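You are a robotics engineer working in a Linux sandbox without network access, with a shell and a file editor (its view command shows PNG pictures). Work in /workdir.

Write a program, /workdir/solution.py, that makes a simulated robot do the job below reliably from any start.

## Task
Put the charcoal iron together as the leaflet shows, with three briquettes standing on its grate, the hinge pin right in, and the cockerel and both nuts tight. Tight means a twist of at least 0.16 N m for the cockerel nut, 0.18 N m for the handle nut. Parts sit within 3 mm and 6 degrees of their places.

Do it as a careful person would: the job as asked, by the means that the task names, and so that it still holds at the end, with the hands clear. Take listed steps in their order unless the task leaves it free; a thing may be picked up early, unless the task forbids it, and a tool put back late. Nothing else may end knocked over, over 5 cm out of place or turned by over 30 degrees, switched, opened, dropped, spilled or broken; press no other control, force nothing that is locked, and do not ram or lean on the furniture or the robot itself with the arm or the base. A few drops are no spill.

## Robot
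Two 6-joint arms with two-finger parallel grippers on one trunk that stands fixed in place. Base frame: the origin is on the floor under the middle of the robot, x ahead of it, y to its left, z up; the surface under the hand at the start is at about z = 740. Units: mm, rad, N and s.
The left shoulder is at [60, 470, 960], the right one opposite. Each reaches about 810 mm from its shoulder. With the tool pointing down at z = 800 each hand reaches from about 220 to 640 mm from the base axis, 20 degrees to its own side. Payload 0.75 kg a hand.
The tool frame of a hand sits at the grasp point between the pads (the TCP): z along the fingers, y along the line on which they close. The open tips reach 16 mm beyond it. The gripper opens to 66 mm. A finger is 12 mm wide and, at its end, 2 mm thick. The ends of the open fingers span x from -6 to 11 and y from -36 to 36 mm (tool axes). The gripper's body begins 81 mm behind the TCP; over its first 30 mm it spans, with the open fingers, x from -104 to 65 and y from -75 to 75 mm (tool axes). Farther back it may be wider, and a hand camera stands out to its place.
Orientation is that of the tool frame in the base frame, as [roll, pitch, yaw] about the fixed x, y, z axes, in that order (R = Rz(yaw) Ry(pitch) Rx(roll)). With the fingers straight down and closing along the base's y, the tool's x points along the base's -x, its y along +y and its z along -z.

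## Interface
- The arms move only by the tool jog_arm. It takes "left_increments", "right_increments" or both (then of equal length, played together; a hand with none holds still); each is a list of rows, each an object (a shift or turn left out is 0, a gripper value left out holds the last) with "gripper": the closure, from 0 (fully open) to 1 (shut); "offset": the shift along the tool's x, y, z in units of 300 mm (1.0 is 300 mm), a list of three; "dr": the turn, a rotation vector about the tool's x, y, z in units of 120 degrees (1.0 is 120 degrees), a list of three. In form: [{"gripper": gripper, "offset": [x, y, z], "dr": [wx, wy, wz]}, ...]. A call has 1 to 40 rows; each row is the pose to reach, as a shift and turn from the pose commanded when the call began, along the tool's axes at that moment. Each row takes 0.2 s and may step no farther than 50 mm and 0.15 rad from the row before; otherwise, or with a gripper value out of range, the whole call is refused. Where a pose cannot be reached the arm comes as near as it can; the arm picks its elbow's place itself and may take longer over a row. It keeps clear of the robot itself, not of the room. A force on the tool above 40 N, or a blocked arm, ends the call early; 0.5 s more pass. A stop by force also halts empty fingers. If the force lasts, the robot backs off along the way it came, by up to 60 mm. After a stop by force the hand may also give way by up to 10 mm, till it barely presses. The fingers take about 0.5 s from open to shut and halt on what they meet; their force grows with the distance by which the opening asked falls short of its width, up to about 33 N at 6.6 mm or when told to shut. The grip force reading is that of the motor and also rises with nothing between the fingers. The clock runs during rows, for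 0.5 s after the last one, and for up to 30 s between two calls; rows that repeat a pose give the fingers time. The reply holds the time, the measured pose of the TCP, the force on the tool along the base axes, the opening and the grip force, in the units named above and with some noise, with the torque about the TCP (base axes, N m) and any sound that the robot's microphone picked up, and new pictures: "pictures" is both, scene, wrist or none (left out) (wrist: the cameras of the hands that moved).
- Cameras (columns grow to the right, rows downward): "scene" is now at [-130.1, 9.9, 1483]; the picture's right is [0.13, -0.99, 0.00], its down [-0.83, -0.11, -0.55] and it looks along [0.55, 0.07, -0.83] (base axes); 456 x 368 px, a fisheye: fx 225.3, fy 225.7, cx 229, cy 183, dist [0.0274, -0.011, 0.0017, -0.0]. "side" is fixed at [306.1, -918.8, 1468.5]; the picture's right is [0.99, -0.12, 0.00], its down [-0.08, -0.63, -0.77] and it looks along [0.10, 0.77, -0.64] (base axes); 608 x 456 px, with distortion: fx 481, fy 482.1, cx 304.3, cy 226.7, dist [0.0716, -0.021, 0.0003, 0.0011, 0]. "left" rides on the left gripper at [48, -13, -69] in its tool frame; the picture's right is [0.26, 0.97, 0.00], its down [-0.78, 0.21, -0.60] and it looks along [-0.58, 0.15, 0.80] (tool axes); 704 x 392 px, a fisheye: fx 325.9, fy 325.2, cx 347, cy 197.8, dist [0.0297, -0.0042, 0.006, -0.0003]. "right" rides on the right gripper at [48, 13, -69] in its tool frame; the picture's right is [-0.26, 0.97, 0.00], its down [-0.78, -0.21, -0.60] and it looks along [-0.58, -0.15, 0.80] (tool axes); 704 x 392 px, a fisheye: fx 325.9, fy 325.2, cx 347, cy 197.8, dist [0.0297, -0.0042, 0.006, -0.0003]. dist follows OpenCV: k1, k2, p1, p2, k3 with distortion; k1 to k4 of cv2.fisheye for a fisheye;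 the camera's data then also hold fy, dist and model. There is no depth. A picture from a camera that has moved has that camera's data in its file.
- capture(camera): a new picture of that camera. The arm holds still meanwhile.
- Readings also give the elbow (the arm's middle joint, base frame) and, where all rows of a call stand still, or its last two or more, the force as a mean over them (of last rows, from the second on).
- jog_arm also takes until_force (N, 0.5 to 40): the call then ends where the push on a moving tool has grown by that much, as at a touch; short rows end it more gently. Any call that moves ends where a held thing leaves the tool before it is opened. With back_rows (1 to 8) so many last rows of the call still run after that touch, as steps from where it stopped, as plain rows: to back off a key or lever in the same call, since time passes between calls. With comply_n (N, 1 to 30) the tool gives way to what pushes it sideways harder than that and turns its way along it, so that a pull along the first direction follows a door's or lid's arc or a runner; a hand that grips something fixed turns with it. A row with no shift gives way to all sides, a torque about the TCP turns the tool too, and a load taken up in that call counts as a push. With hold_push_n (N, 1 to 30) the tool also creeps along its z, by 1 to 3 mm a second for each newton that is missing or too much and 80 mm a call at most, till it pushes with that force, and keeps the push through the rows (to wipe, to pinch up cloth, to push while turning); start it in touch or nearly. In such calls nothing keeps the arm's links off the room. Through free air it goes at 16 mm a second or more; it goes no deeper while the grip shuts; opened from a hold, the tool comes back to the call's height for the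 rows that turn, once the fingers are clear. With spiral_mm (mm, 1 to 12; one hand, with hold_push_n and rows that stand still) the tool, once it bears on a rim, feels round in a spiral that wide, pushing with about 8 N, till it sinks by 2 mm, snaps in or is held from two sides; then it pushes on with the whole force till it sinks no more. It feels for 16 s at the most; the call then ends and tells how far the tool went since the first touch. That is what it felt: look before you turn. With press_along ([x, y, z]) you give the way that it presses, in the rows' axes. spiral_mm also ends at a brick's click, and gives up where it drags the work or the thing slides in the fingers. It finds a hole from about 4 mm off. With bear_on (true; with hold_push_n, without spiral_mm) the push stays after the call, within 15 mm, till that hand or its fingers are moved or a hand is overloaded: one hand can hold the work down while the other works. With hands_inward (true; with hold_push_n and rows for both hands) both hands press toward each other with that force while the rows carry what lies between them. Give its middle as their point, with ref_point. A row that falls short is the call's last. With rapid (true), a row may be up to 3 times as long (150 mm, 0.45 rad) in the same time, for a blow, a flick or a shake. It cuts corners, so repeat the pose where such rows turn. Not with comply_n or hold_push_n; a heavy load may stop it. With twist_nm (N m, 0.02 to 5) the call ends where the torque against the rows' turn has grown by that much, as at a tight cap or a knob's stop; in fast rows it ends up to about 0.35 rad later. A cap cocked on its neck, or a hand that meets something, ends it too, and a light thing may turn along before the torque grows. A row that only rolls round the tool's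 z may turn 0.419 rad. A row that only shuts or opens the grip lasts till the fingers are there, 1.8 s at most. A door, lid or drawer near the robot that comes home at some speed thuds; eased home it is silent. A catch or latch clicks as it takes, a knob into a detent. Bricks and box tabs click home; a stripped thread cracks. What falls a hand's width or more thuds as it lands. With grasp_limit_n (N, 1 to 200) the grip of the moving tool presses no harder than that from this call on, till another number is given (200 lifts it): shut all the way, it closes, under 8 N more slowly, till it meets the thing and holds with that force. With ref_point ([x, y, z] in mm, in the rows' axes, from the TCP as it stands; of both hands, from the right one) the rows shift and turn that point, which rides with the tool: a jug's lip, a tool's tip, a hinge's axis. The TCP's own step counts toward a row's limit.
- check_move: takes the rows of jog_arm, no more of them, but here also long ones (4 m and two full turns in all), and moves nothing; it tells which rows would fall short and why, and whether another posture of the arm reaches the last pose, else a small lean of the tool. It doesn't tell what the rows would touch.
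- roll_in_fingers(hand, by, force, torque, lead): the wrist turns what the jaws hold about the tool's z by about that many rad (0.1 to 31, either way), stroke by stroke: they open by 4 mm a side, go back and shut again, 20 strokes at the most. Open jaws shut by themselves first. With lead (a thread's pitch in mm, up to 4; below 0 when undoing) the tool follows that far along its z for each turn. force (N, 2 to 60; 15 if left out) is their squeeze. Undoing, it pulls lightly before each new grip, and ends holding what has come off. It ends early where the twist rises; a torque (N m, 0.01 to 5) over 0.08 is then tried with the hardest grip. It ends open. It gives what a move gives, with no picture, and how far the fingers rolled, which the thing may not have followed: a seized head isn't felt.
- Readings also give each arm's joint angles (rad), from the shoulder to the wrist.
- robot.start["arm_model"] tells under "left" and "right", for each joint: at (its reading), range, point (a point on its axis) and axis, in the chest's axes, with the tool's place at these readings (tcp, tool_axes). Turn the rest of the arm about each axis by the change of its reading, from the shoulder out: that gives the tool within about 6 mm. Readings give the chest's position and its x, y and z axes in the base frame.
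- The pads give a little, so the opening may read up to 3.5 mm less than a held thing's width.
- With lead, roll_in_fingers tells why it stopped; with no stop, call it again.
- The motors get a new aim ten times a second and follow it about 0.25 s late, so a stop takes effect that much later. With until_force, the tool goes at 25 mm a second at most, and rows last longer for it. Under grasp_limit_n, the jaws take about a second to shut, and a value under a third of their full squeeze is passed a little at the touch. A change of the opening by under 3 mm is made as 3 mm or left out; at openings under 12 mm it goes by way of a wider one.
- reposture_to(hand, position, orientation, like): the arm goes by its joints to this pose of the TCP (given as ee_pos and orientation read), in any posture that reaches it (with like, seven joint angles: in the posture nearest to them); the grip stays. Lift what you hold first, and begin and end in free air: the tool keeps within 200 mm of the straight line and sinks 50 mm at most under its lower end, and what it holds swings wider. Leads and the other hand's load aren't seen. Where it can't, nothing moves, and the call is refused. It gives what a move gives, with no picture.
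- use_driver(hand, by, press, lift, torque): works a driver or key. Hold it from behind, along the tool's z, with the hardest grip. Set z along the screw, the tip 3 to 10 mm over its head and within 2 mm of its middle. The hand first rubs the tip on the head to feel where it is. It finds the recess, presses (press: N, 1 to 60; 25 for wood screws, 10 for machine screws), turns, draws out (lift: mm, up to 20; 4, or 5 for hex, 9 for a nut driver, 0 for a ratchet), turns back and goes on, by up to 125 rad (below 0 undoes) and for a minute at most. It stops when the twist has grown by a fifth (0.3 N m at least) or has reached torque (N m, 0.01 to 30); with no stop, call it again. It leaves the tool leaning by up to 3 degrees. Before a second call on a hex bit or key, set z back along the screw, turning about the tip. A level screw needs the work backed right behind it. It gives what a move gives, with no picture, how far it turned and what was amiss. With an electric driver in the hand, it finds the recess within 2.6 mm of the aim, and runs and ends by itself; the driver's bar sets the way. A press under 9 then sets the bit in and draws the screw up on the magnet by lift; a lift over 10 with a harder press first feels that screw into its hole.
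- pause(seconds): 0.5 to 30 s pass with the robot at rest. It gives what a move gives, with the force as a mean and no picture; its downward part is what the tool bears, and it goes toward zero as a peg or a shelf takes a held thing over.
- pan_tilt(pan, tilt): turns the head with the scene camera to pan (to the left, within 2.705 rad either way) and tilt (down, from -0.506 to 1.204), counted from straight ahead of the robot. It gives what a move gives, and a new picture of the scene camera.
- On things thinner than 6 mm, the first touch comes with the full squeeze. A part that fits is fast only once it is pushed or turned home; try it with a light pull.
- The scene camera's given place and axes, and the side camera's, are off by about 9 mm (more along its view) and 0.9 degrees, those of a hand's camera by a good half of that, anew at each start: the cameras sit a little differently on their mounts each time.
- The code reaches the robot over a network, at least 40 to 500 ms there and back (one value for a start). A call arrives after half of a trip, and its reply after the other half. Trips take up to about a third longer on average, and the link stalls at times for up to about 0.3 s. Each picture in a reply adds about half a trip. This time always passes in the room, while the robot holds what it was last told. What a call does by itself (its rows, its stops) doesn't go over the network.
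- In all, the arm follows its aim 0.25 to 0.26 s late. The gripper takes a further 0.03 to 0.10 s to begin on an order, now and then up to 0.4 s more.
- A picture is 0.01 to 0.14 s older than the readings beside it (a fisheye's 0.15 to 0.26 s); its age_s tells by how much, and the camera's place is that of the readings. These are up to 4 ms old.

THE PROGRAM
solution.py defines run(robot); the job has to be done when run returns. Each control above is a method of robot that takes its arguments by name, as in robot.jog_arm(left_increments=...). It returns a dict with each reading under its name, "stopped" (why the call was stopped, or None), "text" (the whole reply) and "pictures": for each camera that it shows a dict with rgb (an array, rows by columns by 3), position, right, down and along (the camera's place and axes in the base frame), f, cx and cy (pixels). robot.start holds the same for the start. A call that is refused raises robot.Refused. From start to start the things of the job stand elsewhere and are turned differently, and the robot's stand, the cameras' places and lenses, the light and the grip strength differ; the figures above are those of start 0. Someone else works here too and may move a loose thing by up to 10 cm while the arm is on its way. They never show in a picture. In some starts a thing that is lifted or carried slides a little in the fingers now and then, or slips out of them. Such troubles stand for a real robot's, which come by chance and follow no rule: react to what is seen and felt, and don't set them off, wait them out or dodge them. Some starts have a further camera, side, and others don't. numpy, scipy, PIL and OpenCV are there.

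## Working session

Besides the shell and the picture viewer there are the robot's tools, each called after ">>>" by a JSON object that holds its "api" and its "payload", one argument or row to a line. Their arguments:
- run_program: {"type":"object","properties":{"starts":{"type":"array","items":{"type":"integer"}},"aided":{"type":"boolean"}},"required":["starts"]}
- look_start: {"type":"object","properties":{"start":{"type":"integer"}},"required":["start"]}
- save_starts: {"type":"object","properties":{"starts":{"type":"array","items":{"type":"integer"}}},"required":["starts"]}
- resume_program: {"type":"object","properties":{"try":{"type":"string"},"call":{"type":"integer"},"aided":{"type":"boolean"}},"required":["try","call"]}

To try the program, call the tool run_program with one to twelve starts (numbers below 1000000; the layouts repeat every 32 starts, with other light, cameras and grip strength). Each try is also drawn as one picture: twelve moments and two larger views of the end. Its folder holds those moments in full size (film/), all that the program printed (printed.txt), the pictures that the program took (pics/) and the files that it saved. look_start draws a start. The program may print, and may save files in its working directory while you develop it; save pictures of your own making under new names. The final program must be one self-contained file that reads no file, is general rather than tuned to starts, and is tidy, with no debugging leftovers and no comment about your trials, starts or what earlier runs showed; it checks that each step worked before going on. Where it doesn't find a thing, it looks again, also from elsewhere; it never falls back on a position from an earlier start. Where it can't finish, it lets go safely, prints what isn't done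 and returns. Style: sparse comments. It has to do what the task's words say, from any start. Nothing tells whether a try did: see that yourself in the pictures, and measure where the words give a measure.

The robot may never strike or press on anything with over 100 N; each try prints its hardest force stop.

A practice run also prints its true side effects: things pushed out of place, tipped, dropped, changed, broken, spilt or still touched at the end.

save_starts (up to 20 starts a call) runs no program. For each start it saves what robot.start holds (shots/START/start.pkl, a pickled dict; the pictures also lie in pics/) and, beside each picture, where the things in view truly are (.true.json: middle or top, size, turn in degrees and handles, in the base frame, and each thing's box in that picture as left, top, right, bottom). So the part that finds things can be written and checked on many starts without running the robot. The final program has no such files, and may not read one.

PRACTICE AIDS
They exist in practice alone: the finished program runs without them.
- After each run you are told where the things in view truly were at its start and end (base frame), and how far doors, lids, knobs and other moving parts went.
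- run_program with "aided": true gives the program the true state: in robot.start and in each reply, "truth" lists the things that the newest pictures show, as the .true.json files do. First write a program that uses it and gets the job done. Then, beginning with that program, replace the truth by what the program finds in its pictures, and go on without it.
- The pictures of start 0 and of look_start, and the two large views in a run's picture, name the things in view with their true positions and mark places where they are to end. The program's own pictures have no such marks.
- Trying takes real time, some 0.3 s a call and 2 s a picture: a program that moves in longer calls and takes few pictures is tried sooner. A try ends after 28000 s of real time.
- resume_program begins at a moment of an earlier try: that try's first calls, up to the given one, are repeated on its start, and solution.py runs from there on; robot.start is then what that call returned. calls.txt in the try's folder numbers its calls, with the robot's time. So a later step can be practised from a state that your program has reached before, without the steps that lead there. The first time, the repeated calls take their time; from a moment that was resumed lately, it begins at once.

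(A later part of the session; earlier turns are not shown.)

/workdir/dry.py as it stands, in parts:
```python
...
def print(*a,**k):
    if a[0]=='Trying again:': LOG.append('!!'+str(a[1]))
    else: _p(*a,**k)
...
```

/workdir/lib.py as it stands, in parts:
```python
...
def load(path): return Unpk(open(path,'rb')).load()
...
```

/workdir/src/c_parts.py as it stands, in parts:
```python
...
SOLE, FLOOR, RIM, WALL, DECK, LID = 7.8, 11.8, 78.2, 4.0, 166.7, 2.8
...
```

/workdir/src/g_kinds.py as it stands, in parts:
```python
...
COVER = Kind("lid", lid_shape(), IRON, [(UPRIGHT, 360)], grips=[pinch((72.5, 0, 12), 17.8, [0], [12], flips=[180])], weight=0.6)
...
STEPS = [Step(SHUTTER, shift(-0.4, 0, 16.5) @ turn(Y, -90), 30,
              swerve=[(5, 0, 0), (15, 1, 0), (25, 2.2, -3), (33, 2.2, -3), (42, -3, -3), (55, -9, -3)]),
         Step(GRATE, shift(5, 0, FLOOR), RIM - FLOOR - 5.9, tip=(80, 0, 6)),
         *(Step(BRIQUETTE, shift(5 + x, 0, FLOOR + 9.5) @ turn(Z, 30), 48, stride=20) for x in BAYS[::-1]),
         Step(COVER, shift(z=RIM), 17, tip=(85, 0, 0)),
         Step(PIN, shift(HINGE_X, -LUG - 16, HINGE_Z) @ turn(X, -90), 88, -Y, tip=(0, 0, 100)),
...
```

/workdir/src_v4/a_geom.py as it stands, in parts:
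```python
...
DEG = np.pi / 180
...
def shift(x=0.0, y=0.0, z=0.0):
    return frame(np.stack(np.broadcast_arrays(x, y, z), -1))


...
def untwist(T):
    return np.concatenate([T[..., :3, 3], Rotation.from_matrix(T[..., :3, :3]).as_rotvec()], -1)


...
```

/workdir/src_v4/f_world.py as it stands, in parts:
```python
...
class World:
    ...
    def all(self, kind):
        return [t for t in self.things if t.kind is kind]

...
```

View /workdir/v/b.png

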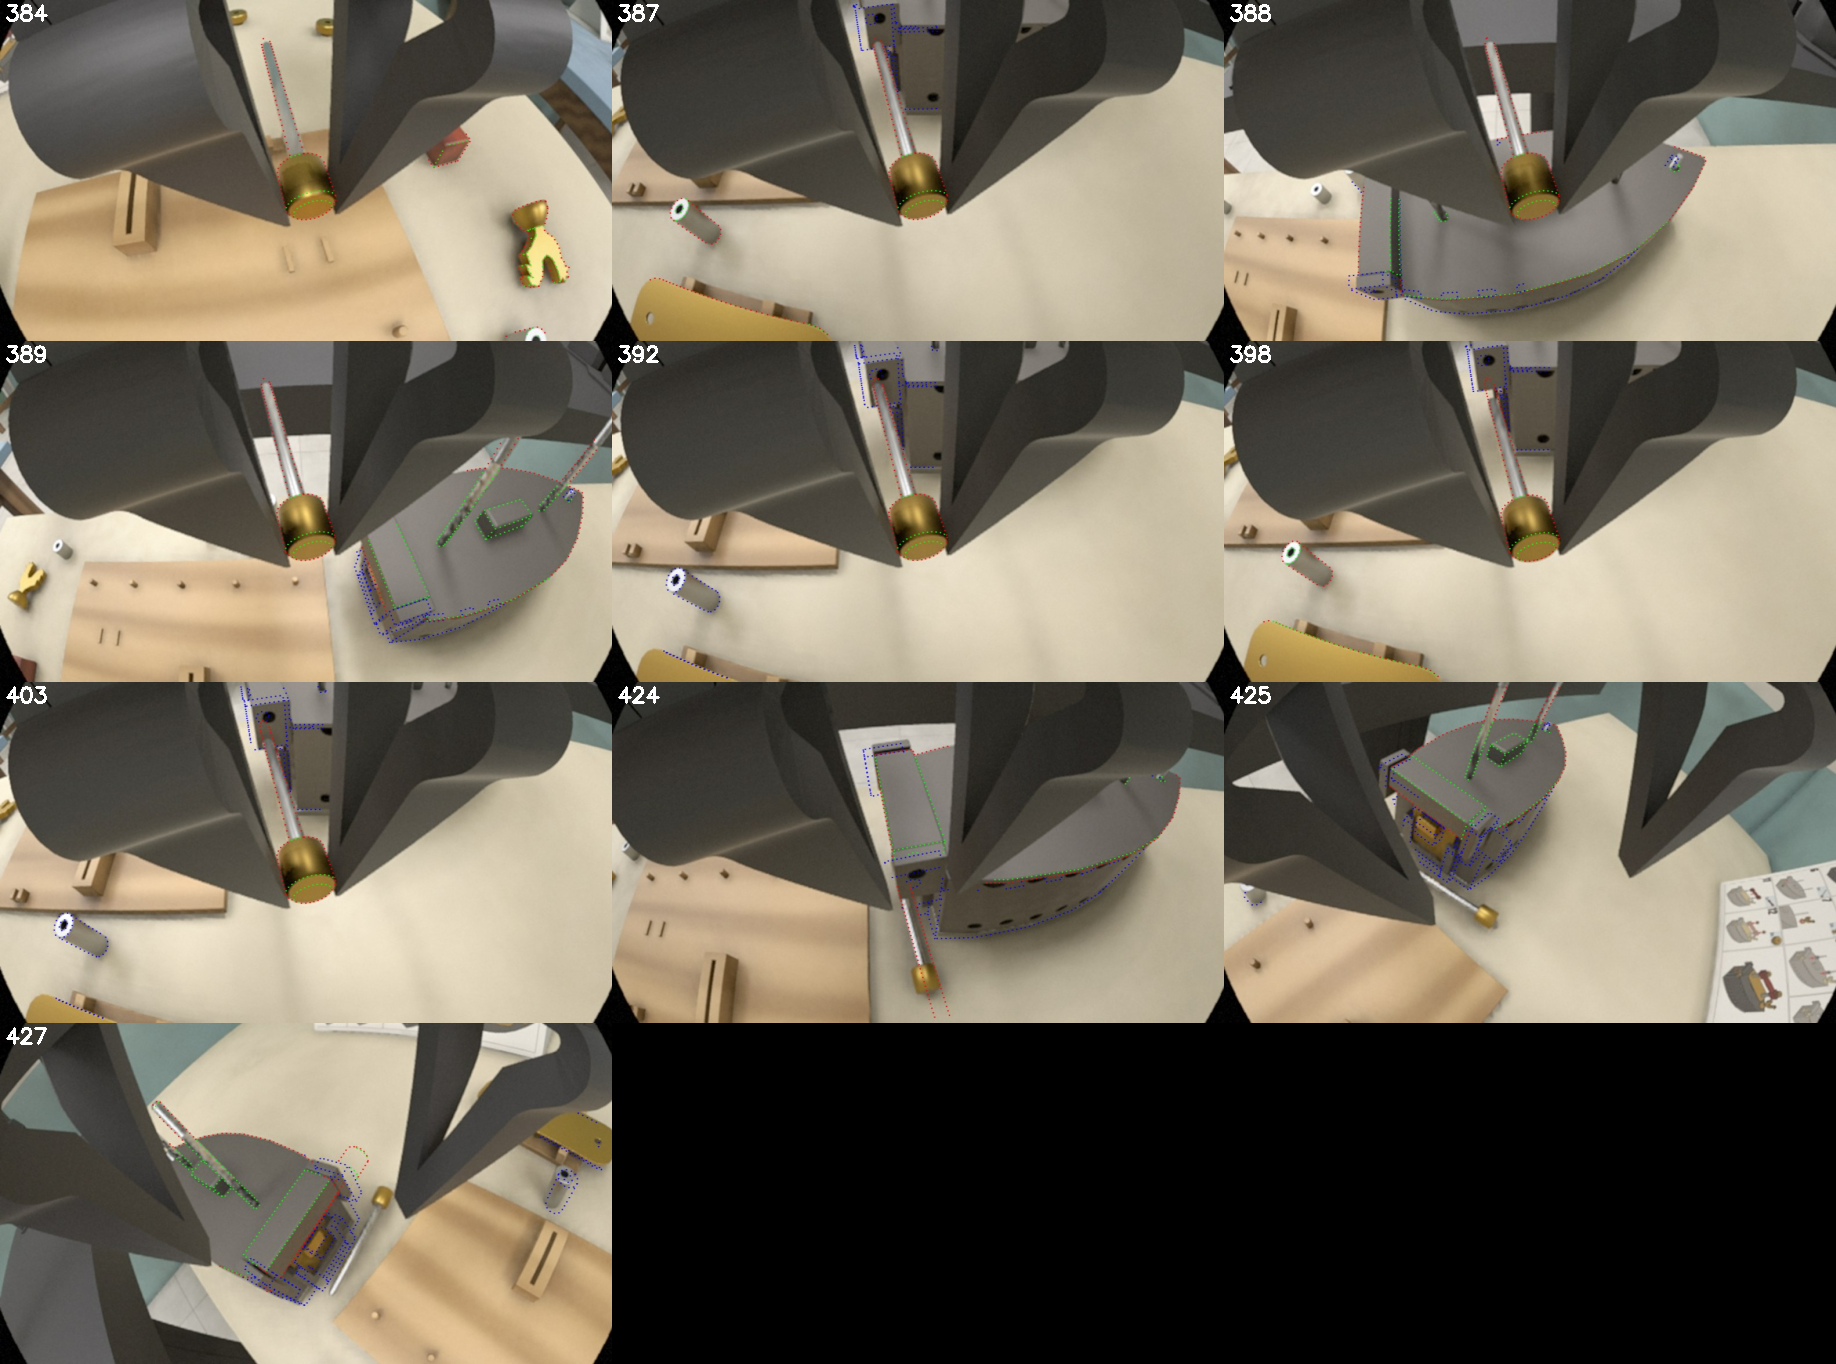

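View /workdir/v/a.png

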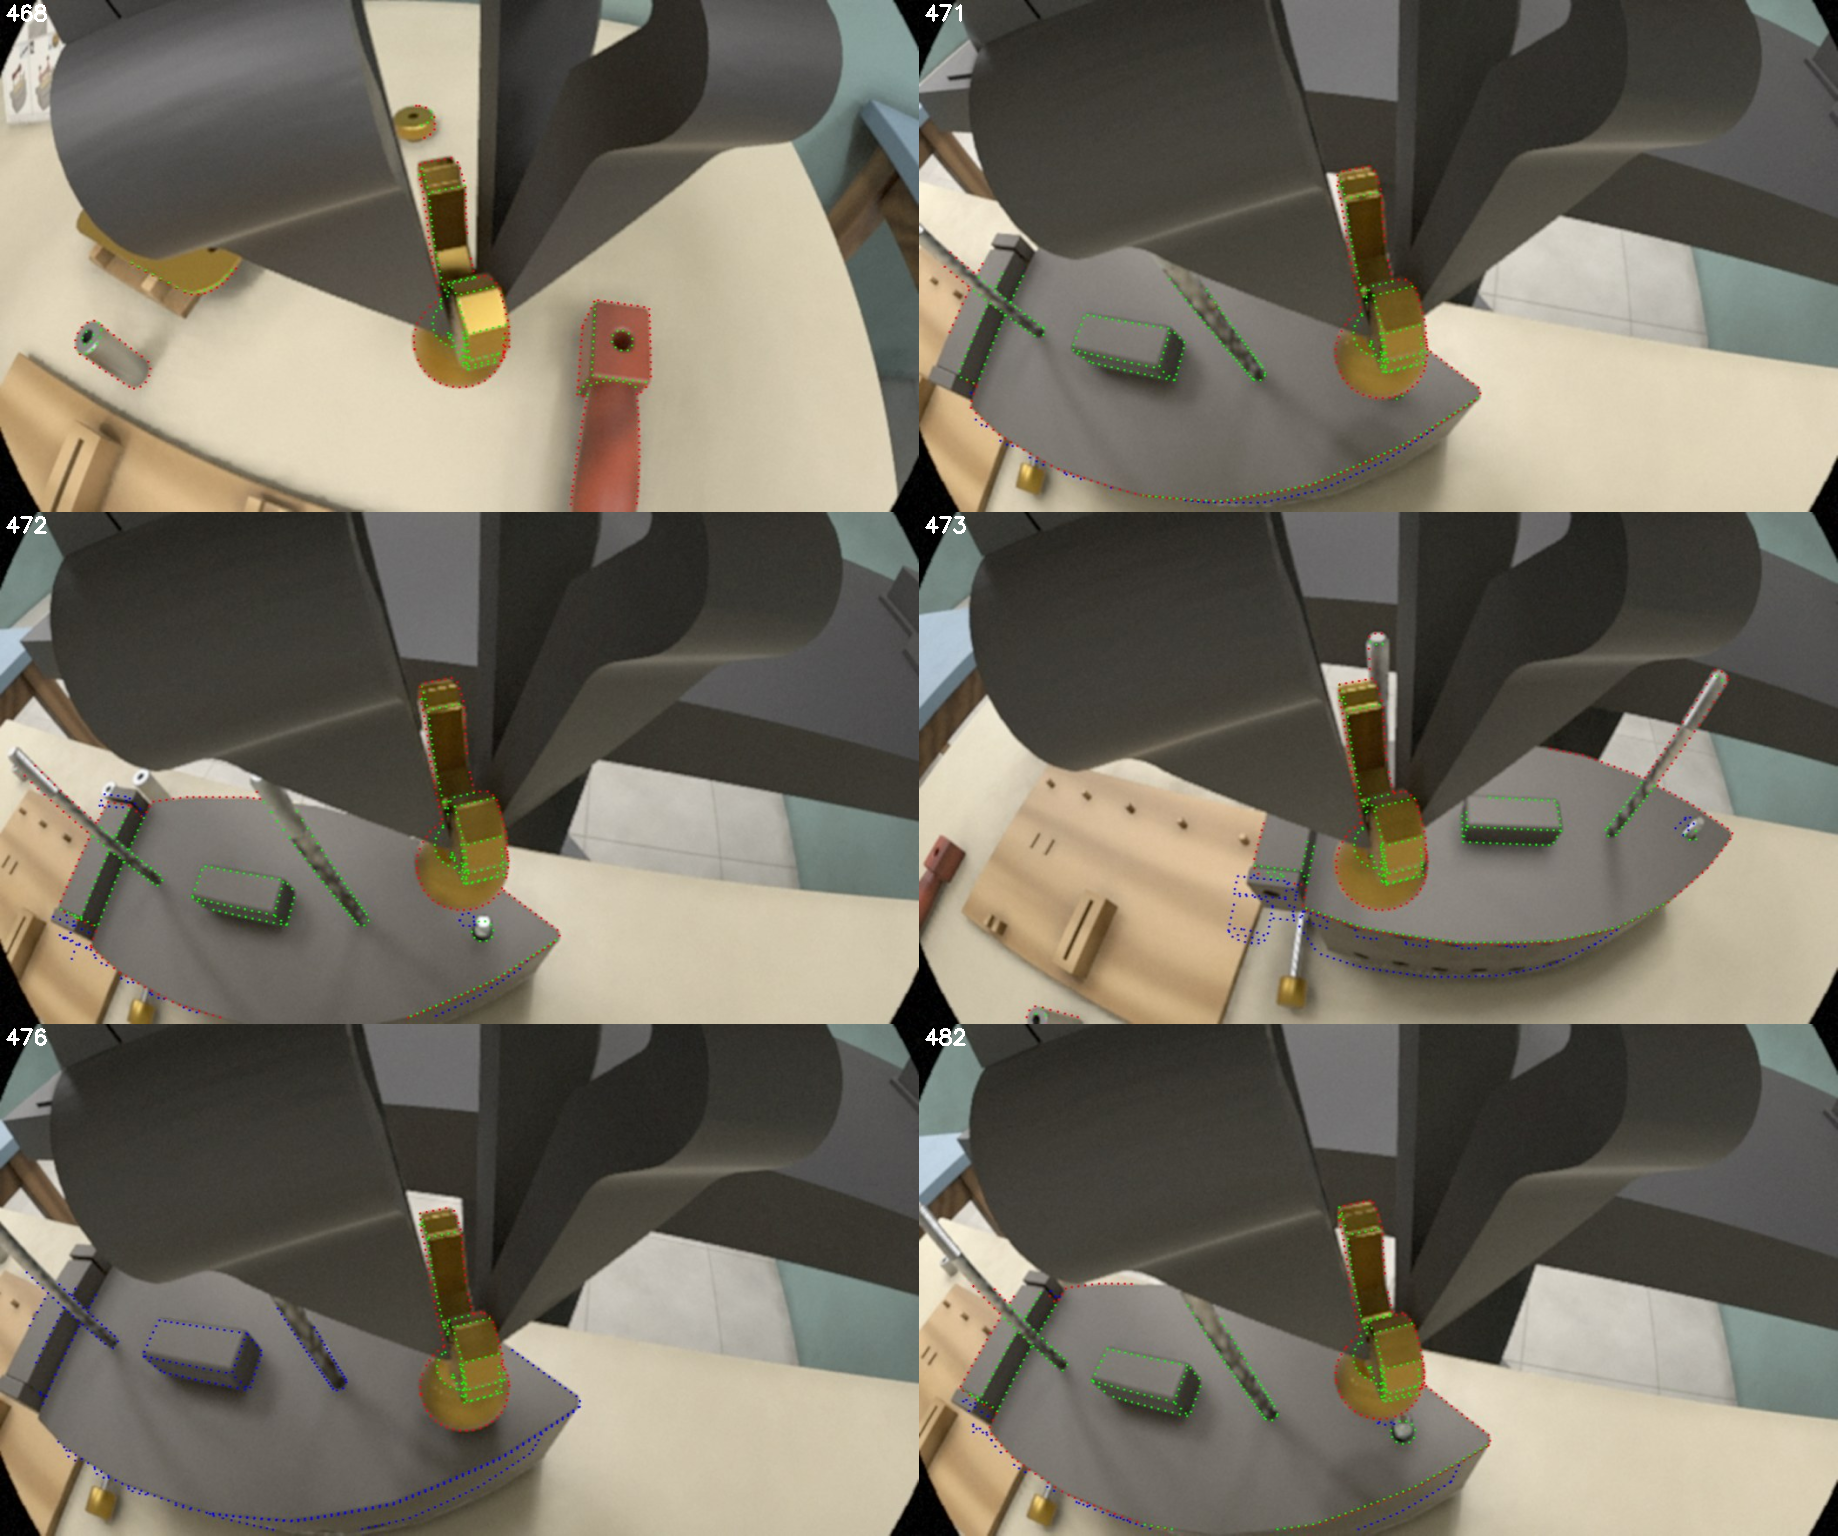

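```bash
cd /workdir; export OMP_NUM_THREADS=1; cat lib.py; ls runs/028_start119/ck | grep pkl | sort -n | tr '\n' ' '; sed -n '/^28[0-9] /,/^380 /p' runs/028_start119/trace.txt | cut -c1-220 | tail -75
```

```text
import pickle,json,glob,time,os,sys
from plot import plot,grid
for f in sorted(glob.glob('/workdir/src/*.py')): exec(compile(open(f).read(),f,'exec'))
def TRACE(*a): pass
np.set_printoptions(linewidth=200,suppress=True,precision=2)
TR=pickle.load(open('/workdir/truth0.pkl','rb'))
def gam(im,g=.6): return (255*(im/255.)**g).astype(np.uint8)
def pack(ims,path='/workdir/v/a.png',W=1900):
    rows=[[]];w=0
    for i in ims:
        if w+i.shape[1]>W and rows[-1]: rows.append([]);w=0
        rows[-1].append(i);w+=i.shape[1]
    R=[np.hstack([cv2.copyMakeBorder(i,0,max(j.shape[0] for j in r)-i.shape[0],0,0,0) for i in r]) for r in rows]
    W=max(r.shape[1] for r in R)
    cv2.imwrite(path,np.vstack([cv2.copyMakeBorder(r,0,0,0,W-r.shape[1],0) for r in R]))
def rpose(r,h): return frame(r[h+'_ee_pos'],Rotation.from_euler('xyz',r[h+'_orientation']).as_matrix())
TN={'body':'charcoal iron body','lid':'iron lid','grate':'fire grate','briquette':'charcoal briquette','shutter':'air shutter','hinge pin':'hinge pin','cockerel':'cockerel nut','short sleeve':'short sleeve','long sleeve':'long sleeve','shield':'heat shield','handle':'wooden handle','nut':'handle nut'}
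def draw(w,v,z=1.,things=None,g=.7):
    im=cv2.resize(gam(v.rgb,g)[...,::-1],None,fx=z,fy=z,interpolation=cv2.INTER_CUBIC);b=inv(w.camera(v))
    im=(im*(.6+.4/255*cv2.resize(v.free,im.shape[1::-1]))[...,None]).astype(np.uint8)
    for t in things or w.things:
        T=b@t.pose;e=(v.whole if t.parent is v.arm else v).edges_of(t.shape,T,[(o.shape,b@o.pose) for o in w.things if o is not t],pitch=3);uv=v.project(carry(T,e.P))
        for (x,y),r in zip((uv+.5)*z-.5,e.rim): cv2.circle(im,(int(x*16),int(y*16)),10,((0,0,255) if r else (0,255,0)) if t in v.seen else (255,0,0),-1,16,4)
    return im[::-1,::-1].copy()
def report(w,st):
    out=[];A=[];B=[]
    near=lambda t:min((np.array(x['centre']) for x in TR[st%32] if x['name']==TN.get(t.kind.name)),key=lambda c:norm(c-t.centre))
    ts=[t for t in w.things if t.kind.name in TN]
    D=np.array([t.centre-near(t) for t in ts]);C=np.array([np.r_[t.centre[:2]-[450,0],300] for t in ts])/300;ok=norm(D,axis=1)<18
    M=np.linalg.lstsq(C[ok],D[ok],rcond=None)[0];R=D-C@M
    for k in [k for f in FAMILIES for k in f]:
        if len(w.all(k))<k.count: out.append(f'MISSING {k.name}')
        for t in w.all(k):
            if t in ts:
                d=R[ts.index(t)]
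                out.append(f"{k.name[:3]}{100*getattr(t,'rating',0):.0f}"+(f' {np.round(d,0)}' if norm(d)>2.5 and not(k is NUT and norm(d)>30) else ''))
    return ' '.join(out)+f' off {M[2].round()}'
def load_log(run):
    L=pickle.load(open(f'/workdir/runs/{run}/log.pkl','rb'))
    fs={k:sorted(glob.glob(f'/workdir/runs/{run}/pics/*_{k}.png')) for k in('left','right','scene','side')}
    for l in L:
        for k,p in l['reply']['pictures'].items(): p['file']=fs[k].pop(0) if fs[k] else None
    return L
def with_rgb(l):
    r=dict(l['reply']);r['pictures']={k:dict(p,rgb=cv2.imread(p['file'])[...,::-1].copy()) for k,p in r['pictures'].items()};return r
def survey_log(run,n=14):
    L=load_log(run);w=Planner(SimpleNamespace(start=L[0]['reply']));V=[]
    for l in L[1:]:
        for k in l['reply']['pictures']:
            if k in('left','right') and len(V)<n:
                a=w.arms[k=='right'];a.take(with_rgb(l));V.append(w.open_view(a))
    return w,V

class Pk(pickle.Pickler):
    def persistent_id(s,o):
        if isinstance(o,Kind): return 'K',o.name
        if isinstance(o,Shape):
            return next(('S',k.name) for k in KINDS if k.shape is o)
        if isinstance(o,View) or type(o).__name__=='Recorder': return 'N',''
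        if isinstance(o,Grip) and id(o) in GRIPID: return 'G',GRIPID[id(o)]
class Unpk(pickle.Unpickler):
    def find_class(s,m,n): return globals()[n] if n in('Job','Planner','Arm','Thing','Grip') else Job if n=='Dry' else super().find_class(m,n)
    def persistent_load(s,p):
        K={k.name:k for k in KINDS}
        return K[p[1]] if p[0]=='K' else K[p[1]].shape if p[0]=='S' else K[p[1][0]].grips[p[1][1]] if p[0]=='G' else None
KINDS=[k for f in FAMILIES for k in f]+[STAND,LEAFLET]
GRIPID={id(g):(k.name,i) for k in KINDS for i,g in enumerate(k.grips)}
def dump(w,path):
    for a in w.arms: a.reply=dict(a.reply,pictures={})
    Pk(open(path,'wb')).dump(w)
def why(w,t,pose=None,way=None,top=6):
    pose=t.pose if pose is None else pose;k=t.kind;rows=[]
    for arm in w.arms:
        for g in w.grips(k,arm):
            if way is not None and not g.final: continue
            c=effort(arm,pose@k.same@g.T,g.opening,k.weight)
            for s in np.argsort(c)[:24]:
                if np.isfinite(c[s]):
                    e,gaps=w.hindrance(arm,t,pose@k.same[s],g,LIFTS if way is None else way,())
                    worst=sorted(gaps.items(),key=lambda x:x[1])[:2]
                    rows.append((c[s]+e if np.isfinite(e) else 99-min(gaps.values(),default=-50),f"{arm.name[0]} g{k.grips.index(g)} w{g.width} lean{angle((pose@k.same[s]@g.T)[:3,2],-Z):.0f} c{c[s]:.1f} e{e:.1f} "+' '.join(f"{'table' if o is None else 'platform' if o is PLATFORM else o.kind.name}{v:.1f}" for o,v in worst)))
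    print(' ',k.name,carry(pose,k.shape.centre).round(),len(rows),'options');[print('    ',r[1]) for r in sorted(rows)[:top]]
def load(path): return Unpk(open(path,'rb')).load()
def topview(w,extra=(),z=.6):
    im=cv2.cvtColor(np.uint8(150+100*(w.inland>0)),cv2.COLOR_GRAY2BGR);im=cv2.resize(im,None,fx=3*z,fy=3*z)
    px=lambda P:np.int32(cell_of(P)*3*z)
    for t in w.things: cv2.fillConvexPoly(im,cv2.convexHull(px(carry(t.pose,t.shape.corners))),[(60,60,60),(200,120,0),(0,170,220),(0,0,200),(130,180,230),(255,255,255)][t.kind.tone]) if t.kind in FIXED else 0
    for t in w.things: cv2.fillConvexPoly(im,cv2.convexHull(px(carry(t.pose,t.shape.corners))),[(60,60,60),(200,120,0),(0,170,220),(0,0,200),(130,180,230),(255,255,255)][t.kind.tone]) if t.kind not in FIXED else 0
    for P,c in extra: cv2.polylines(im,[cv2.convexHull(px(P))],True,c,1)
    return im.transpose(1,0,2)[::-1,::-1][:,int(120*z):-int(120*z)].copy()
class Unpk2(Unpk):
    def persistent_load(s,p): return globals()[p[1]] if p[0]=='C' else KINDS[[k.name for k in KINDS].index(p[1][0])].grips[0] if p[0]=='G' else super().persistent_load(p)
def loadck(run,n): return Unpk2(open(f'/workdir/runs/{run}/ck/{n}.pkl','rb')).load()
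def rectify(v,T,xs,ys,z,k=8):
    x,y=np.meshgrid(np.arange(xs[0],xs[1],1/k),np.arange(ys[1],ys[0],-1/k));uv=v.project(carry(T,np.dstack([x,y,0*x+z]).reshape(-1,3))).reshape(*x.shape,2)
    im=cv2.remap(gam(v.rgb)[...,::-1].copy(),np.float32(uv),None,cv2.INTER_CUBIC)
    for a in range(int(np.ceil(xs[0]/10))*10,xs[1],10): cv2.line(im,((a-xs[0])*k,0),((a-xs[0])*k,12),(0,0,255));cv2.putText(im,str(a),((a-xs[0])*k+2,24),0,.45,(0,0,255))
    for a in range(int(np.ceil(ys[0]/10))*10,ys[1],10): cv2.line(im,(0,(ys[1]-a)*k),(12,(ys[1]-a)*k),(0,0,255));cv2.putText(im,str(a),(14,(ys[1]-a)*k),0,.45,(0,0,255))
    return im
0.pkl 22.pkl 41.pkl 59.pkl 76.pkl 88.pkl 103.pkl 113.pkl 129.pkl 130.pkl 139.pkl 157.pkl 158.pkl 166.pkl 179.pkl 180.pkl 187.pkl 198.pkl 206.pkl 216.pkl 226.pkl 236.pkl 246.pkl 256.pkl 268.pkl 269.pkl 276.pkl 289.pkl 290.pkl 297.pkl 312.pkl 326.pkl 327.pkl 346.pkl 362.pkl 376.pkl 384.pkl 397.pkl 423.pkl 427.pkl 434.pkl 442.pkl 451.pkl 460.pkl 468.pkl 481.pkl 489.pkl 497.pkl 505.pkl 516.pkl 527.pkl 538.pkl 295 750s reached l gap27.8 F[-5.  0.  2.] [ 0.7 -0.2  0.4]
296 751s close l gap17.7 F[-5.  0.  4.] w17.8
297 754s look l lid:0.72/0.27[-0.8 -0.1 -0.6][ 0.2 -0.1  0. ]
297 754s == CK 5 cpu88
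297 754s plan lid[401. 390. 846.] l0@[401. 390.] l0@[341.  74.]
299 764s look l body:- lid:0.68/0.27[0.3 0.1 0.3][ 0.2  0.2 -0.2]
300 768s look l body:0.74/0.40[ 0.3 -0.2  0.2][-0.4 -0.2  0.5] lid:0.44/0.26[ 0.3 -0.1  0.2][ 0.  -0.2  0.2]
301 773s look l body:0.53/0.32[-0.  -0.9  2.1][-0.   0.4  0.2] lid:0.60/0.27[0.2 0.2 0.2][ 0.1  0.3 -0.2]
304 780s look l lid:0.68/0.27[ 0.1  0.1 -0. ][-0.   0.1 -0.1]
305 782s approach l gap17.7 F[ 0.  1. -3.] [ 0.1  0.1 -0.5]
306 783s slide l gap17.7 F[-0.  2.  5.] 12.0 [-0.9  0.8 -4.3] 4.3
307 788s felt l gap17.7 F[  7. -11.  -4.] 12.0 [-1.5  0.8 -4.2] 4.2
308 794s felt l gap17.7 F[  7. -10.  -7.] 12.0 [-1.7 -0.9 -0.5] 0.5
309 796s slide l gap17.7 F[-1.  2. 13.] 4.0 [-1.5 -0.8 -7.4] 7.4
310 801s felt l gap17.7 F[ 5. -8. -4.] 4.0 [-1.4 -0.8 -4.8] 7.3
311 806s felt l gap17.7 F[ 4. -6. -2.] 4.0 [-1.5 -0.7 -5. ] 7.2
312 808s !! Trying again: the lid stuck 11 mm from its seat
312 808s == CK 5 cpu89
312 808s plan lid[341.  74. 900.] l0@[341.  74.] l1@[341.  74.]
313 810s look l body:- lid:0.61/0.27[-1.8 -0.2  4.8][-0.4  3.6  0.1]
314 814s look l body:0.76/0.40[ 0.1 -0.3 -0.3][-0.1 -0.1  0.1] lid:0.36/0.26[-0.1 -0.2  0.1][-0.1  0.   0.4]
315 819s look l body:0.54/0.32[-0.2  0.   2.1][ 0.1  0.5 -0. ] lid:0.62/0.27[0.2 0.2 0. ][-0.1  0.1 -0.3]
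318 826s look l lid:0.65/0.26[-0.1  0.  -0.1][ 0.1 -0.  -0.1]
319 828s approach l gap17.7 F[ 1. -0. -3.] [-0.9  0.2 -0.2]
320 830s slide l gap17.7 F[ 1. -1. -2.] 12.0 [-0.5 -0.  -0.3] 0.3
321 831s slide l gap17.7 F[ 1. -0. -3.] 4.0 [-0.4  0.6  0.1] -0.1
323 834s bear l gap17.7 F[ 2. -3. 10.] 0.8 [-1.1  0.7 -4.3]
326 839s == CK 5 cpu91
327 840s look l lid:0.70/0.41[ 0.1 -0.7  0. ][ 0.4 -0.6 -0.1]
327 840s seated lid[342.  73. 871.] [ 0.2 -0.3  0.6] [ 0.4 -0.6 -0.1] score0.70 n863 share0.41
327 840s == CK 6 cpu92
327 840s drags [341.  69.]82 r[69. -0.]n11->[337. -95.]96c2
327 840s plan handle[ 280. -181.  752.] r0@[ 280. -181.] r0@[ 490. -540.]
331 859s look r handle:0.72/0.73[ 1.3 -0.3 -2.1][ 1.  -1.5  0.2]
332 861s look r handle:0.67/0.69[ 0.9 -0.2 -0.7][-0.2 -0.8  0.3]
333 863s look r handle:0.52/0.70[ 1.7  0.1 -0.7][ 1.2 -0.1 -0.1]
335 866s reached r gap32.8 F[-4. -5.  2.] [0.2 0.5 0.2]
336 867s close r gap21.8 F[-4. -4.  2.] w23.2
337 870s look r handle:0.47/0.66[ 0.3 -0.2  0.5][-0.6 -0.1  0.1]
337 870s plan handle[ 280. -181.  807.] r0@[ 280. -181.] r0@[ 490. -540.]
339 877s look r handle:0.50/0.68[-0.4 -0.1  0.1][-0.3  0.2 -0.1]
343 883s bear r gap22.1 F[-8.  2.  9.] -0.8 [-0.7 -0.7 -2.7]
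346 888s look r handle:0.74/0.73[ 2.6 -0.4 -1.6][ 0.3 -0.2  0.1]
346 888s == CK 6 cpu98
346 888s drags [341.  69.]82 r[69. -0.]n11->[337. -96.]96c1
346 888s plan short sleeve[ 345. -151.  750.] r15@[ 345. -151.] r15@[ 280. -330.]
347 894s look r short sleeve:0.57/1.00[-0.8 -1.4 -2.2][-0.7  0.6  0.2]
348 896s look r short sleeve:0.73/1.00[-0.4  0.4  0.2][-0.  -0.1 -0.6]
349 898s look r short sleeve:0.70/1.00[-0.1  0.1  0.3][-0.  -0.2  0.5]
351 901s reached r gap26.0 F[-1. -1.  2.] [ 0.9 -0.8  1. ]
352 902s close r gap15.1 F[-1. -1.  4.] w16.2
353 904s look r short sleeve:0.73/0.68[ -0.6  -0.2 -13.8][ 1.9  2.  -0. ]
353 904s plan short sleeve[ 347. -152.  793.] r15@[ 347. -152.] r12@[ 280. -330.]
354 911s look r short sleeve:0.63/0.67[ 0.1 -0.4 -1.2][ 0.4 -0.2  0.7]
359 918s bear r gap14.3 F[ 0. -2. 16.] -3.8 [-0.9  0.6 -2.2]
362 924s look r short sleeve:0.76/1.00[-0.5  1.4  0.3][ 0.1 -0.5  0.1]
362 924s == CK 6 cpu101
362 924s drags [341.  69.]82 r[69. -0.]n11->[337. -96.]96c0
364 934s look r lid:0.78/0.58[-1.1  0.1 -2.2][-0.1  0.1 -0.1]
365 936s look r lid:0.69/0.38[-0.4  0.8 -1. ][ 0.2  0.1 -0.1]
366 938s look r lid:0.64/0.30[ 0.  -0.1  0.3][-0.   0.1 -0. ]
368 941s reached r gap28.1 F[ 1.  0. -4.] [ 0.1 -0.2 -1.6]
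369 942s close r gap17.7 F[ 1.  2. -0.] w17.8
370 948s drag r gap17.7 F[ 5. 18. -0.] [ 13.2 -16.3  -1.7] [ 0.2  1.  -1.4] None
371 949s drag r gap17.7 F[ 2. 17.  1.] [ 20.4 -21.7  -1.5] [ 0.3  1.  -2.5] None
375 956s look r lid:0.62/0.46[ 2.5  0.3 -2.9][-0.1 -1.4 -0.6]
376 960s look r lid:0.64/1.00[ 1.  -0.3  0.6][-0.1  0.3  0.4]
376 960s dragged [ 334. -100.]100 hand [333. -95.]99 plan [337. -96.]96
376 960s == CK 6 cpu103
376 960s drags [ 334. -100.]100
376 960s == CK 6 cpu103
376 960s plan hinge pin[ 428. -426.  756.] r0@[ 428. -426.] r0@[ 358. -206.]
378 967s look r hinge pin:0.53/1.00[-0.3 -0.   0.2][ 0.  -0.2  0.4]
379 970s look r hinge pin:0.59/1.00[0.  0.4 0.4][ 0.  -0.  -2.7]
380 971s look r hinge pin:0.58/1.00[ 0.3  0.2 -0.2][-0.2 -0.4 -4.4]
```

```bash
cd /workdir; export OMP_NUM_THREADS=1; cat > /tmp/a.py <<'E'
exec(open('lib.py').read())
class U3(Unpk2):
    def persistent_load(s,p): return STEPS[p[1]] if p[0]=='T' else super().persistent_load(p)
    def find_class(s,m,n): return globals()[n] if n=='Fitting' else super().find_class(m,n)
for run in ('028_start119','028_start137'):
  for n in sorted(int(os.path.basename(f)[:-4]) for f in glob.glob(f'runs/{run}/ck/*.pkl')):
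    w=U3(open(f'runs/{run}/ck/{n}.pkl','rb')).load()
    l=w.all(COVER)
    if l and l[0].parent in w.things:
        l=l[0];v=untwist(shift(z=-RIM)@l.local);print(run,n,len(w.fitted),v[:3],v[3:]/DEG,np.sqrt(np.diag(w.P[l.slot,l.slot]))/[1,1,1,DEG,DEG,DEG])
E
python3 /tmp/a.py | cut -c5-150 | awk 'NR<22 || NR%3==0'
```

```text
start119 326 5 [0. 0. 0.] [0. 0. 0.] [1.02 1.58 0.46 0.2  0.2  0.7 ]
start119 327 6 [ 0.57  0.04 -0.  ] [ 0.11 -0.04 -0.13] [0.64 0.86 0.42 0.17 0.17 0.34]
start119 346 6 [0.74 0.12 0.08] [ 0.11 -0.03 -0.13] [0.57 0.49 0.36 0.16 0.16 0.25]
start119 362 6 [0.73 0.12 0.08] [ 0.11 -0.03 -0.14] [0.57 0.49 0.36 0.16 0.16 0.25]
start119 376 6 [ 3.4  -0.11 -2.75] [-0.11 -1.32 -0.27] [0.49 0.51 0.65 0.27 0.32 0.3 ]
start119 384 6 [ 3.44 -0.12 -2.64] [-0.13 -1.36 -0.27] [0.49 0.51 0.65 0.26 0.32 0.29]
start119 397 6 [ 3.94 -0.18 -1.47] [-0.04 -0.72 -0.22] [0.48 0.5  0.58 0.25 0.27 0.29]
start119 423 6 [ 4.02 -0.17 -1.19] [ 0.   -0.61 -0.22] [0.47 0.5  0.56 0.24 0.25 0.29]
start119 427 7 [6.6  3.07 2.54] [-0.35 -0.31 -1.53] [0.7  0.85 0.87 0.34 0.3  0.37]
start119 434 7 [6.2  3.08 2.61] [-0.19 -0.23 -1.56] [0.66 0.8  0.78 0.32 0.29 0.36]
start119 442 7 [6.18 3.07 2.62] [-0.19 -0.23 -1.56] [0.66 0.8  0.77 0.32 0.29 0.36]
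start119 451 7 [6.19 3.09 2.57] [-0.21 -0.22 -1.56] [0.66 0.8  0.77 0.32 0.29 0.36]
start119 460 7 [6.19 3.09 2.58] [-0.21 -0.23 -1.56] [0.66 0.8  0.77 0.32 0.29 0.36]
start119 468 7 [6.18 3.09 2.55] [-0.22 -0.22 -1.57] [0.66 0.8  0.77 0.32 0.29 0.36]
start119 481 7 [6.01 3.18 2.05] [-0.18 -0.17 -1.52] [0.55 0.7  0.62 0.27 0.26 0.35]
start119 489 7 [6.03 3.22 1.94] [-0.17 -0.19 -1.51] [0.55 0.69 0.61 0.27 0.26 0.35]
start119 497 7 [6.04 3.22 1.93] [-0.18 -0.19 -1.51] [0.55 0.69 0.61 0.27 0.26 0.35]
start119 505 7 [6.03 3.23 1.92] [-0.18 -0.19 -1.51] [0.55 0.69 0.61 0.27 0.26 0.35]
start119 516 7 [6.04 3.23 1.8 ] [-0.16 -0.21 -1.52] [0.54 0.68 0.6  0.27 0.26 0.35]
start119 527 7 [6.03 3.22 1.76] [-0.15 -0.21 -1.53] [0.54 0.68 0.59 0.27 0.25 0.35]
start119 538 7 [6.03 3.22 1.72] [-0.14 -0.21 -1.53] [0.54 0.68 0.58 0.27 0.25 0.35]
start137 324 6 [-0.12  0.49  0.06] [ 0.14  0.02 -0.29] [0.64 0.85 0.42 0.16 0.17 0.33]
start137 367 6 [-0.21  0.61 -0.1 ] [ 0.14  0.   -0.19] [0.31 0.33 0.29 0.12 0.12 0.16]
start137 399 7 [-0.05  0.73  0.06] [ 0.12  0.07 -0.11] [0.25 0.25 0.26 0.11 0.11 0.13]
start137 418 7 [-0.04  0.73  0.04] [ 0.11  0.07 -0.12] [0.25 0.25 0.26 0.11 0.11 0.13]
start137 525 7 [-0.09  0.63 -0.06] [ 0.17  0.23 -0.2 ] [0.21 0.24 0.25 0.11 0.1  0.11]
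start137 551 8 [ 0.29 -2.58  1.66] [0.59 0.86 2.86] [0.63 1.34 1.19 0.35 0.27 0.42]
start137 572 8 [ 0.2  -1.6   1.73] [0.67 0.83 2.78] [0.63 1.22 1.18 0.35 0.26 0.42]
start137 599 8 [ 0.55 -1.83  1.15] [0.63 0.71 2.79] [0.58 1.19 0.78 0.28 0.22 0.41]
start137 623 9 [ 0.89 -0.41  0.93] [0.43 0.87 0.96] [0.44 0.58 0.68 0.24 0.2  0.22]
start137 650 10 [0.59 0.23 0.84] [0.42 0.83 0.67] [0.34 0.48 0.56 0.22 0.18 0.18]
start137 671 11 [0.28 0.4  0.59] [0.36 0.79 0.41] [0.3  0.37 0.52 0.22 0.18 0.15]
start137 695 12 [0.2  0.33 0.43] [0.35 0.77 0.31] [0.26 0.33 0.45 0.2  0.15 0.14]
start137 723 13 [0.23 0.38 0.63] [0.37 0.78 0.22] [0.25 0.3  0.43 0.18 0.14 0.12]
start137 790 14 [0.26 0.3  0.4 ] [0.36 0.73 0.21] [0.22 0.27 0.4  0.18 0.14 0.11]
start137 807 15 [0.26 0.3  0.4 ] [0.37 0.73 0.21] [0.22 0.27 0.4  0.18 0.14 0.11]
```

```bash
cd /workdir; grep -E "felt|seated|!!|pulled| bear " runs/028_start137/trace.txt | cut -c1-130 | sed 's/gap[0-9.]* F\[[^]]*\]//' | head -90; grep -h seated runs/028_start1{00,19}/trace.txt | cut -c1-130
```

```text
39 153s bear l  -0.1 [ 0.1 -0.5 -3.4]
54 188s bear l  -0.5 [-0.1  0.9 -3. ]
73 237s bear l  -1.5 [-0.5 -0.7 -4.5]
121 363s bear r  -0.2 [-3.3 -1.2 -3.3]
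145 417s bear r  -1.6 [-0.1 -0.8 -4.4]
149 424s seated shutter[322.  10. 776.] [ 0.1 -0.  -2.7] [-0.4 -0.2  0.2] score0.61 n200 share0.55
171 477s bear l  0.0 [-1.   0.5 -3.5]
175 484s seated grate[335. 101. 779.] [ 0.1 -0.8 -0.4] [-0.8  0.2  0.1] score0.56 n1544 share0.68
192 521s bear l  -0.9 [-0.1 -0.6 -2.6]
196 528s seated briquette[341. 147. 782.] [ 0.4 -0.2 -1.7] [-0.   0.3  0.3] score0.49 n294 share0.86
210 565s bear l  0.1 [-1.8  0.4 -3.6]
230 608s bear l  -1.1 [-0.8 -0.  -2.4]
234 615s seated briquette[335.  99. 782.] [-0.  -0.6 -1.3] [ 0.4  0.3 -0.1] score0.43 n343 share1.00
251 653s bear l  -0.9 [-0.9 -0.9 -2.6]
255 660s seated briquette[330.  51. 782.] [ 1.2  0.6 -2.3] [-0.4  1.3 -0.4] score0.47 n281 share0.80
273 712s felt l  12.0 [-0.1  2.3 -4.1] 4.1
274 717s felt l  12.0 [-0.9  1.9 -4.3] 4.3
275 719s !! Trying again: the lid stuck 16 mm from its seat
284 743s felt l  12.0 [-1.4  1.6 -4. ] 4.1
285 749s felt l  12.0 [-3.3  2.4 -4.3] 4.3
286 750s !! Trying again: the lid stuck 16 mm from its seat
295 776s felt l  12.0 [ 0.  -0.2 -4.3] 4.3
296 781s felt l  12.0 [ 0.2 -1.7  0.7] -0.7
299 786s bear l  0.6 [-0.1 -1.1 -4.1]
303 792s seated lid[338. 113. 870.] [-0.2  0.3  0.4] [ 0.4  0.1 -0.4] score0.70 n868 share0.37
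321 840s bear r  -3.7 [ 0.3  0.3 -4.8]
340 883s bear r  -2.8 [-1.6 -0.8 -5.7]
386 994s bear r  0.6 [-4.   1.1  0.3]
390 1000s seated hinge pin[ 318. -139.  826.] [ 0.1 -1.7  0.2] [ 0.4 -0.1 -0.4] score0.65 n170 share0.31
391 1005s seated hinge pin[ 317. -139.  826.] [-0.1 -0.6  0. ] [ 0.3  0.  -0.3] score0.53 n130 share0.27
404 1041s bear r  -0.4 [-0.9  0.7 -3.1]
418 1080s !! Trying again: the place for the cockerel is taken
423 1090s bear r  1.3 [-0.2 -2.  -4.8]
448 1166s bear l  0.4 [-1.2  1.4 -4.9]
450 1176s pulled l  False 5.5 0.1
525 1310s !! Trying again: the cockerel was not gripped well
526 1312s seated cockerel[330.  63. 849.] [0. 0. 0.] [0. 0. 0.] score0.33 n436 share0.82
528 1320s seated cockerel[329.  65. 845.] [ 1.6  0.9 -3.8] [ 0.4 -1.3 -0.9] score0.41 n394 share0.90
529 1326s !! Trying again: there is no room to grip the cockerel
530 1328s seated cockerel[322.  62. 851.] [ 1.2 -0.1  1.8] [-1.  -1.5 -1.1] score0.58 n340 share1.00
551 1359s seated cockerel[322.  62. 851.] [ 0.9 -0.7  2.3] [-1.  -1.5  1.3] score0.57 n503 share1.00
560 1381s !! Trying again: the short sleeve was not gripped well
563 1394s !! Trying again: the short sleeve is not where it was
577 1438s bear r  0.3 [-0.7 -1.4 -3.8]
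600 1491s seated short sleeve[314. -93. 831.] [ 0.4  0.4 -0.1] [-0.3  0.2  0. ] score0.41 n99 share0.87
624 1553s seated short sleeve[318.  17. 831.] [-0.   0.4 -0.2] [-0.3  0.1  0. ] score0.40 n99 share0.87
651 1625s seated shield[317. -38. 842.] [-0.6  0.1 -0.4] [-0.2  0.3 -0. ] score0.95 n511 share0.86
668 1659s bear r  -0.8 [-1.  -0.9 -2.8]
672 1667s seated long sleeve[315. -92. 862.] [ 0.6 -0.3 -0. ] [ 0.  -0.2 -0. ] score0.54 n128 share0.90
692 1709s bear r  -4.2 [ 0.6  1.  -4.3]
696 1718s seated long sleeve[318.  17. 861.] [-0.6  0.2 -1.2] [-0.   0.1  0. ] score0.56 n112 share0.87
720 1782s bear l  1.1 [ 0.5  2.4 -4.6]
724 1789s seated handle[315. -37. 892.] [ 0.5  1.  -1.2] [ 0.4 -1.3 -0.2] score0.72 n691 share0.81
743 1835s bear r  -5.1 [ 0.6  0.  -1.9]
745 1845s pulled r  False 6.0 1.0
791 1940s seated nut[315. -92. 913.] [-0.1 -0.3  1.1] [-0.3 -0.4  0.1] score0.55 n327 share1.00
804 1972s bear r  0.2 [-2.7 -0.4 -3.7]
823 2023s felt r  12.5 [ 0.9  0.6 -2.1] 3.1
824 2029s felt r  12.5 [0.4 0.5 0.6] -0.6
828 2034s bear r  -6.3 [ 0.6 -0.  -3.2]
830 2044s pulled r  False 4.6 1.0
876 2137s seated nut[319.  17. 913.] [-0.4 -0.3  1. ] [-0.7 -0.4 -0.2] score0.54 n318 share1.00
136 384s seated shutter[361.  -9. 779.] [ 1.  -0.3 -1.4] [ 0.1 -0.7 -0.1] score0.73 n218 share0.51
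164 445s seated grate[343.  81. 780.] [ 0.2 -0.7 -0.2] [0.  0.2 0.1] score0.54 n1450 share0.67
186 491s seated briquette[335. 124. 783.] [-0.5 -0.9 -1. ] [-0.2  0.1 -0.2] score0.46 n269 share0.78
223 562s seated briquette[344.  78. 783.] [ 0.2 -0.3 -1. ] [ 0.3  0.3 -0.1] score0.53 n309 share1.00
274 674s seated briquette[354.  30. 783.] [-0.5 -0.8 -1.5] [ 0.2 -0.3  0.3] score0.55 n306 share1.00
130 394s seated shutter[326. -33. 776.] [ 0.2  0.1 -3.6] [-0.1 -0.6  1. ] score0.56 n201 share0.59
158 461s seated grate[340.  58. 780.] [-0.4 -1.1 -0.2] [-0.2  0.2  0. ] score0.52 n1524 share0.72
180 510s seated briquette[346. 104. 782.] [ 0.4 -0.4 -1.4] [-0.3  0.1  0.1] score0.49 n273 share0.81
269 692s seated briquette[338.  56. 783.] [-0.8  0.2 -0.9] [-0.1  0.2  0. ] score0.46 n313 share1.00
290 737s seated briquette[332.  10. 782.] [-0.1  0.1 -1.3] [ 0.  -0.1 -0. ] score0.53 n324 share1.00
327 840s seated lid[342.  73. 871.] [ 0.2 -0.3  0.6] [ 0.4 -0.6 -0.1] score0.70 n863 share0.41
424 1088s seated hinge pin[ 428. -196.  828.] [ -3.7 -72.4   0.1] [ 0.1 -0.   1.6] score0.37 n336 share0.47
425 1094s seated hinge pin[ 356. -205.  828.] [0. 0. 0.] [0. 0. 0.] score0.24 n298 share0.71
427 1102s seated hinge pin[ 358. -208.  826.] [-2.5 -1.2 -0.8] [ 0.3 -0.  -0.4] score0.33 n274 share0.60
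```

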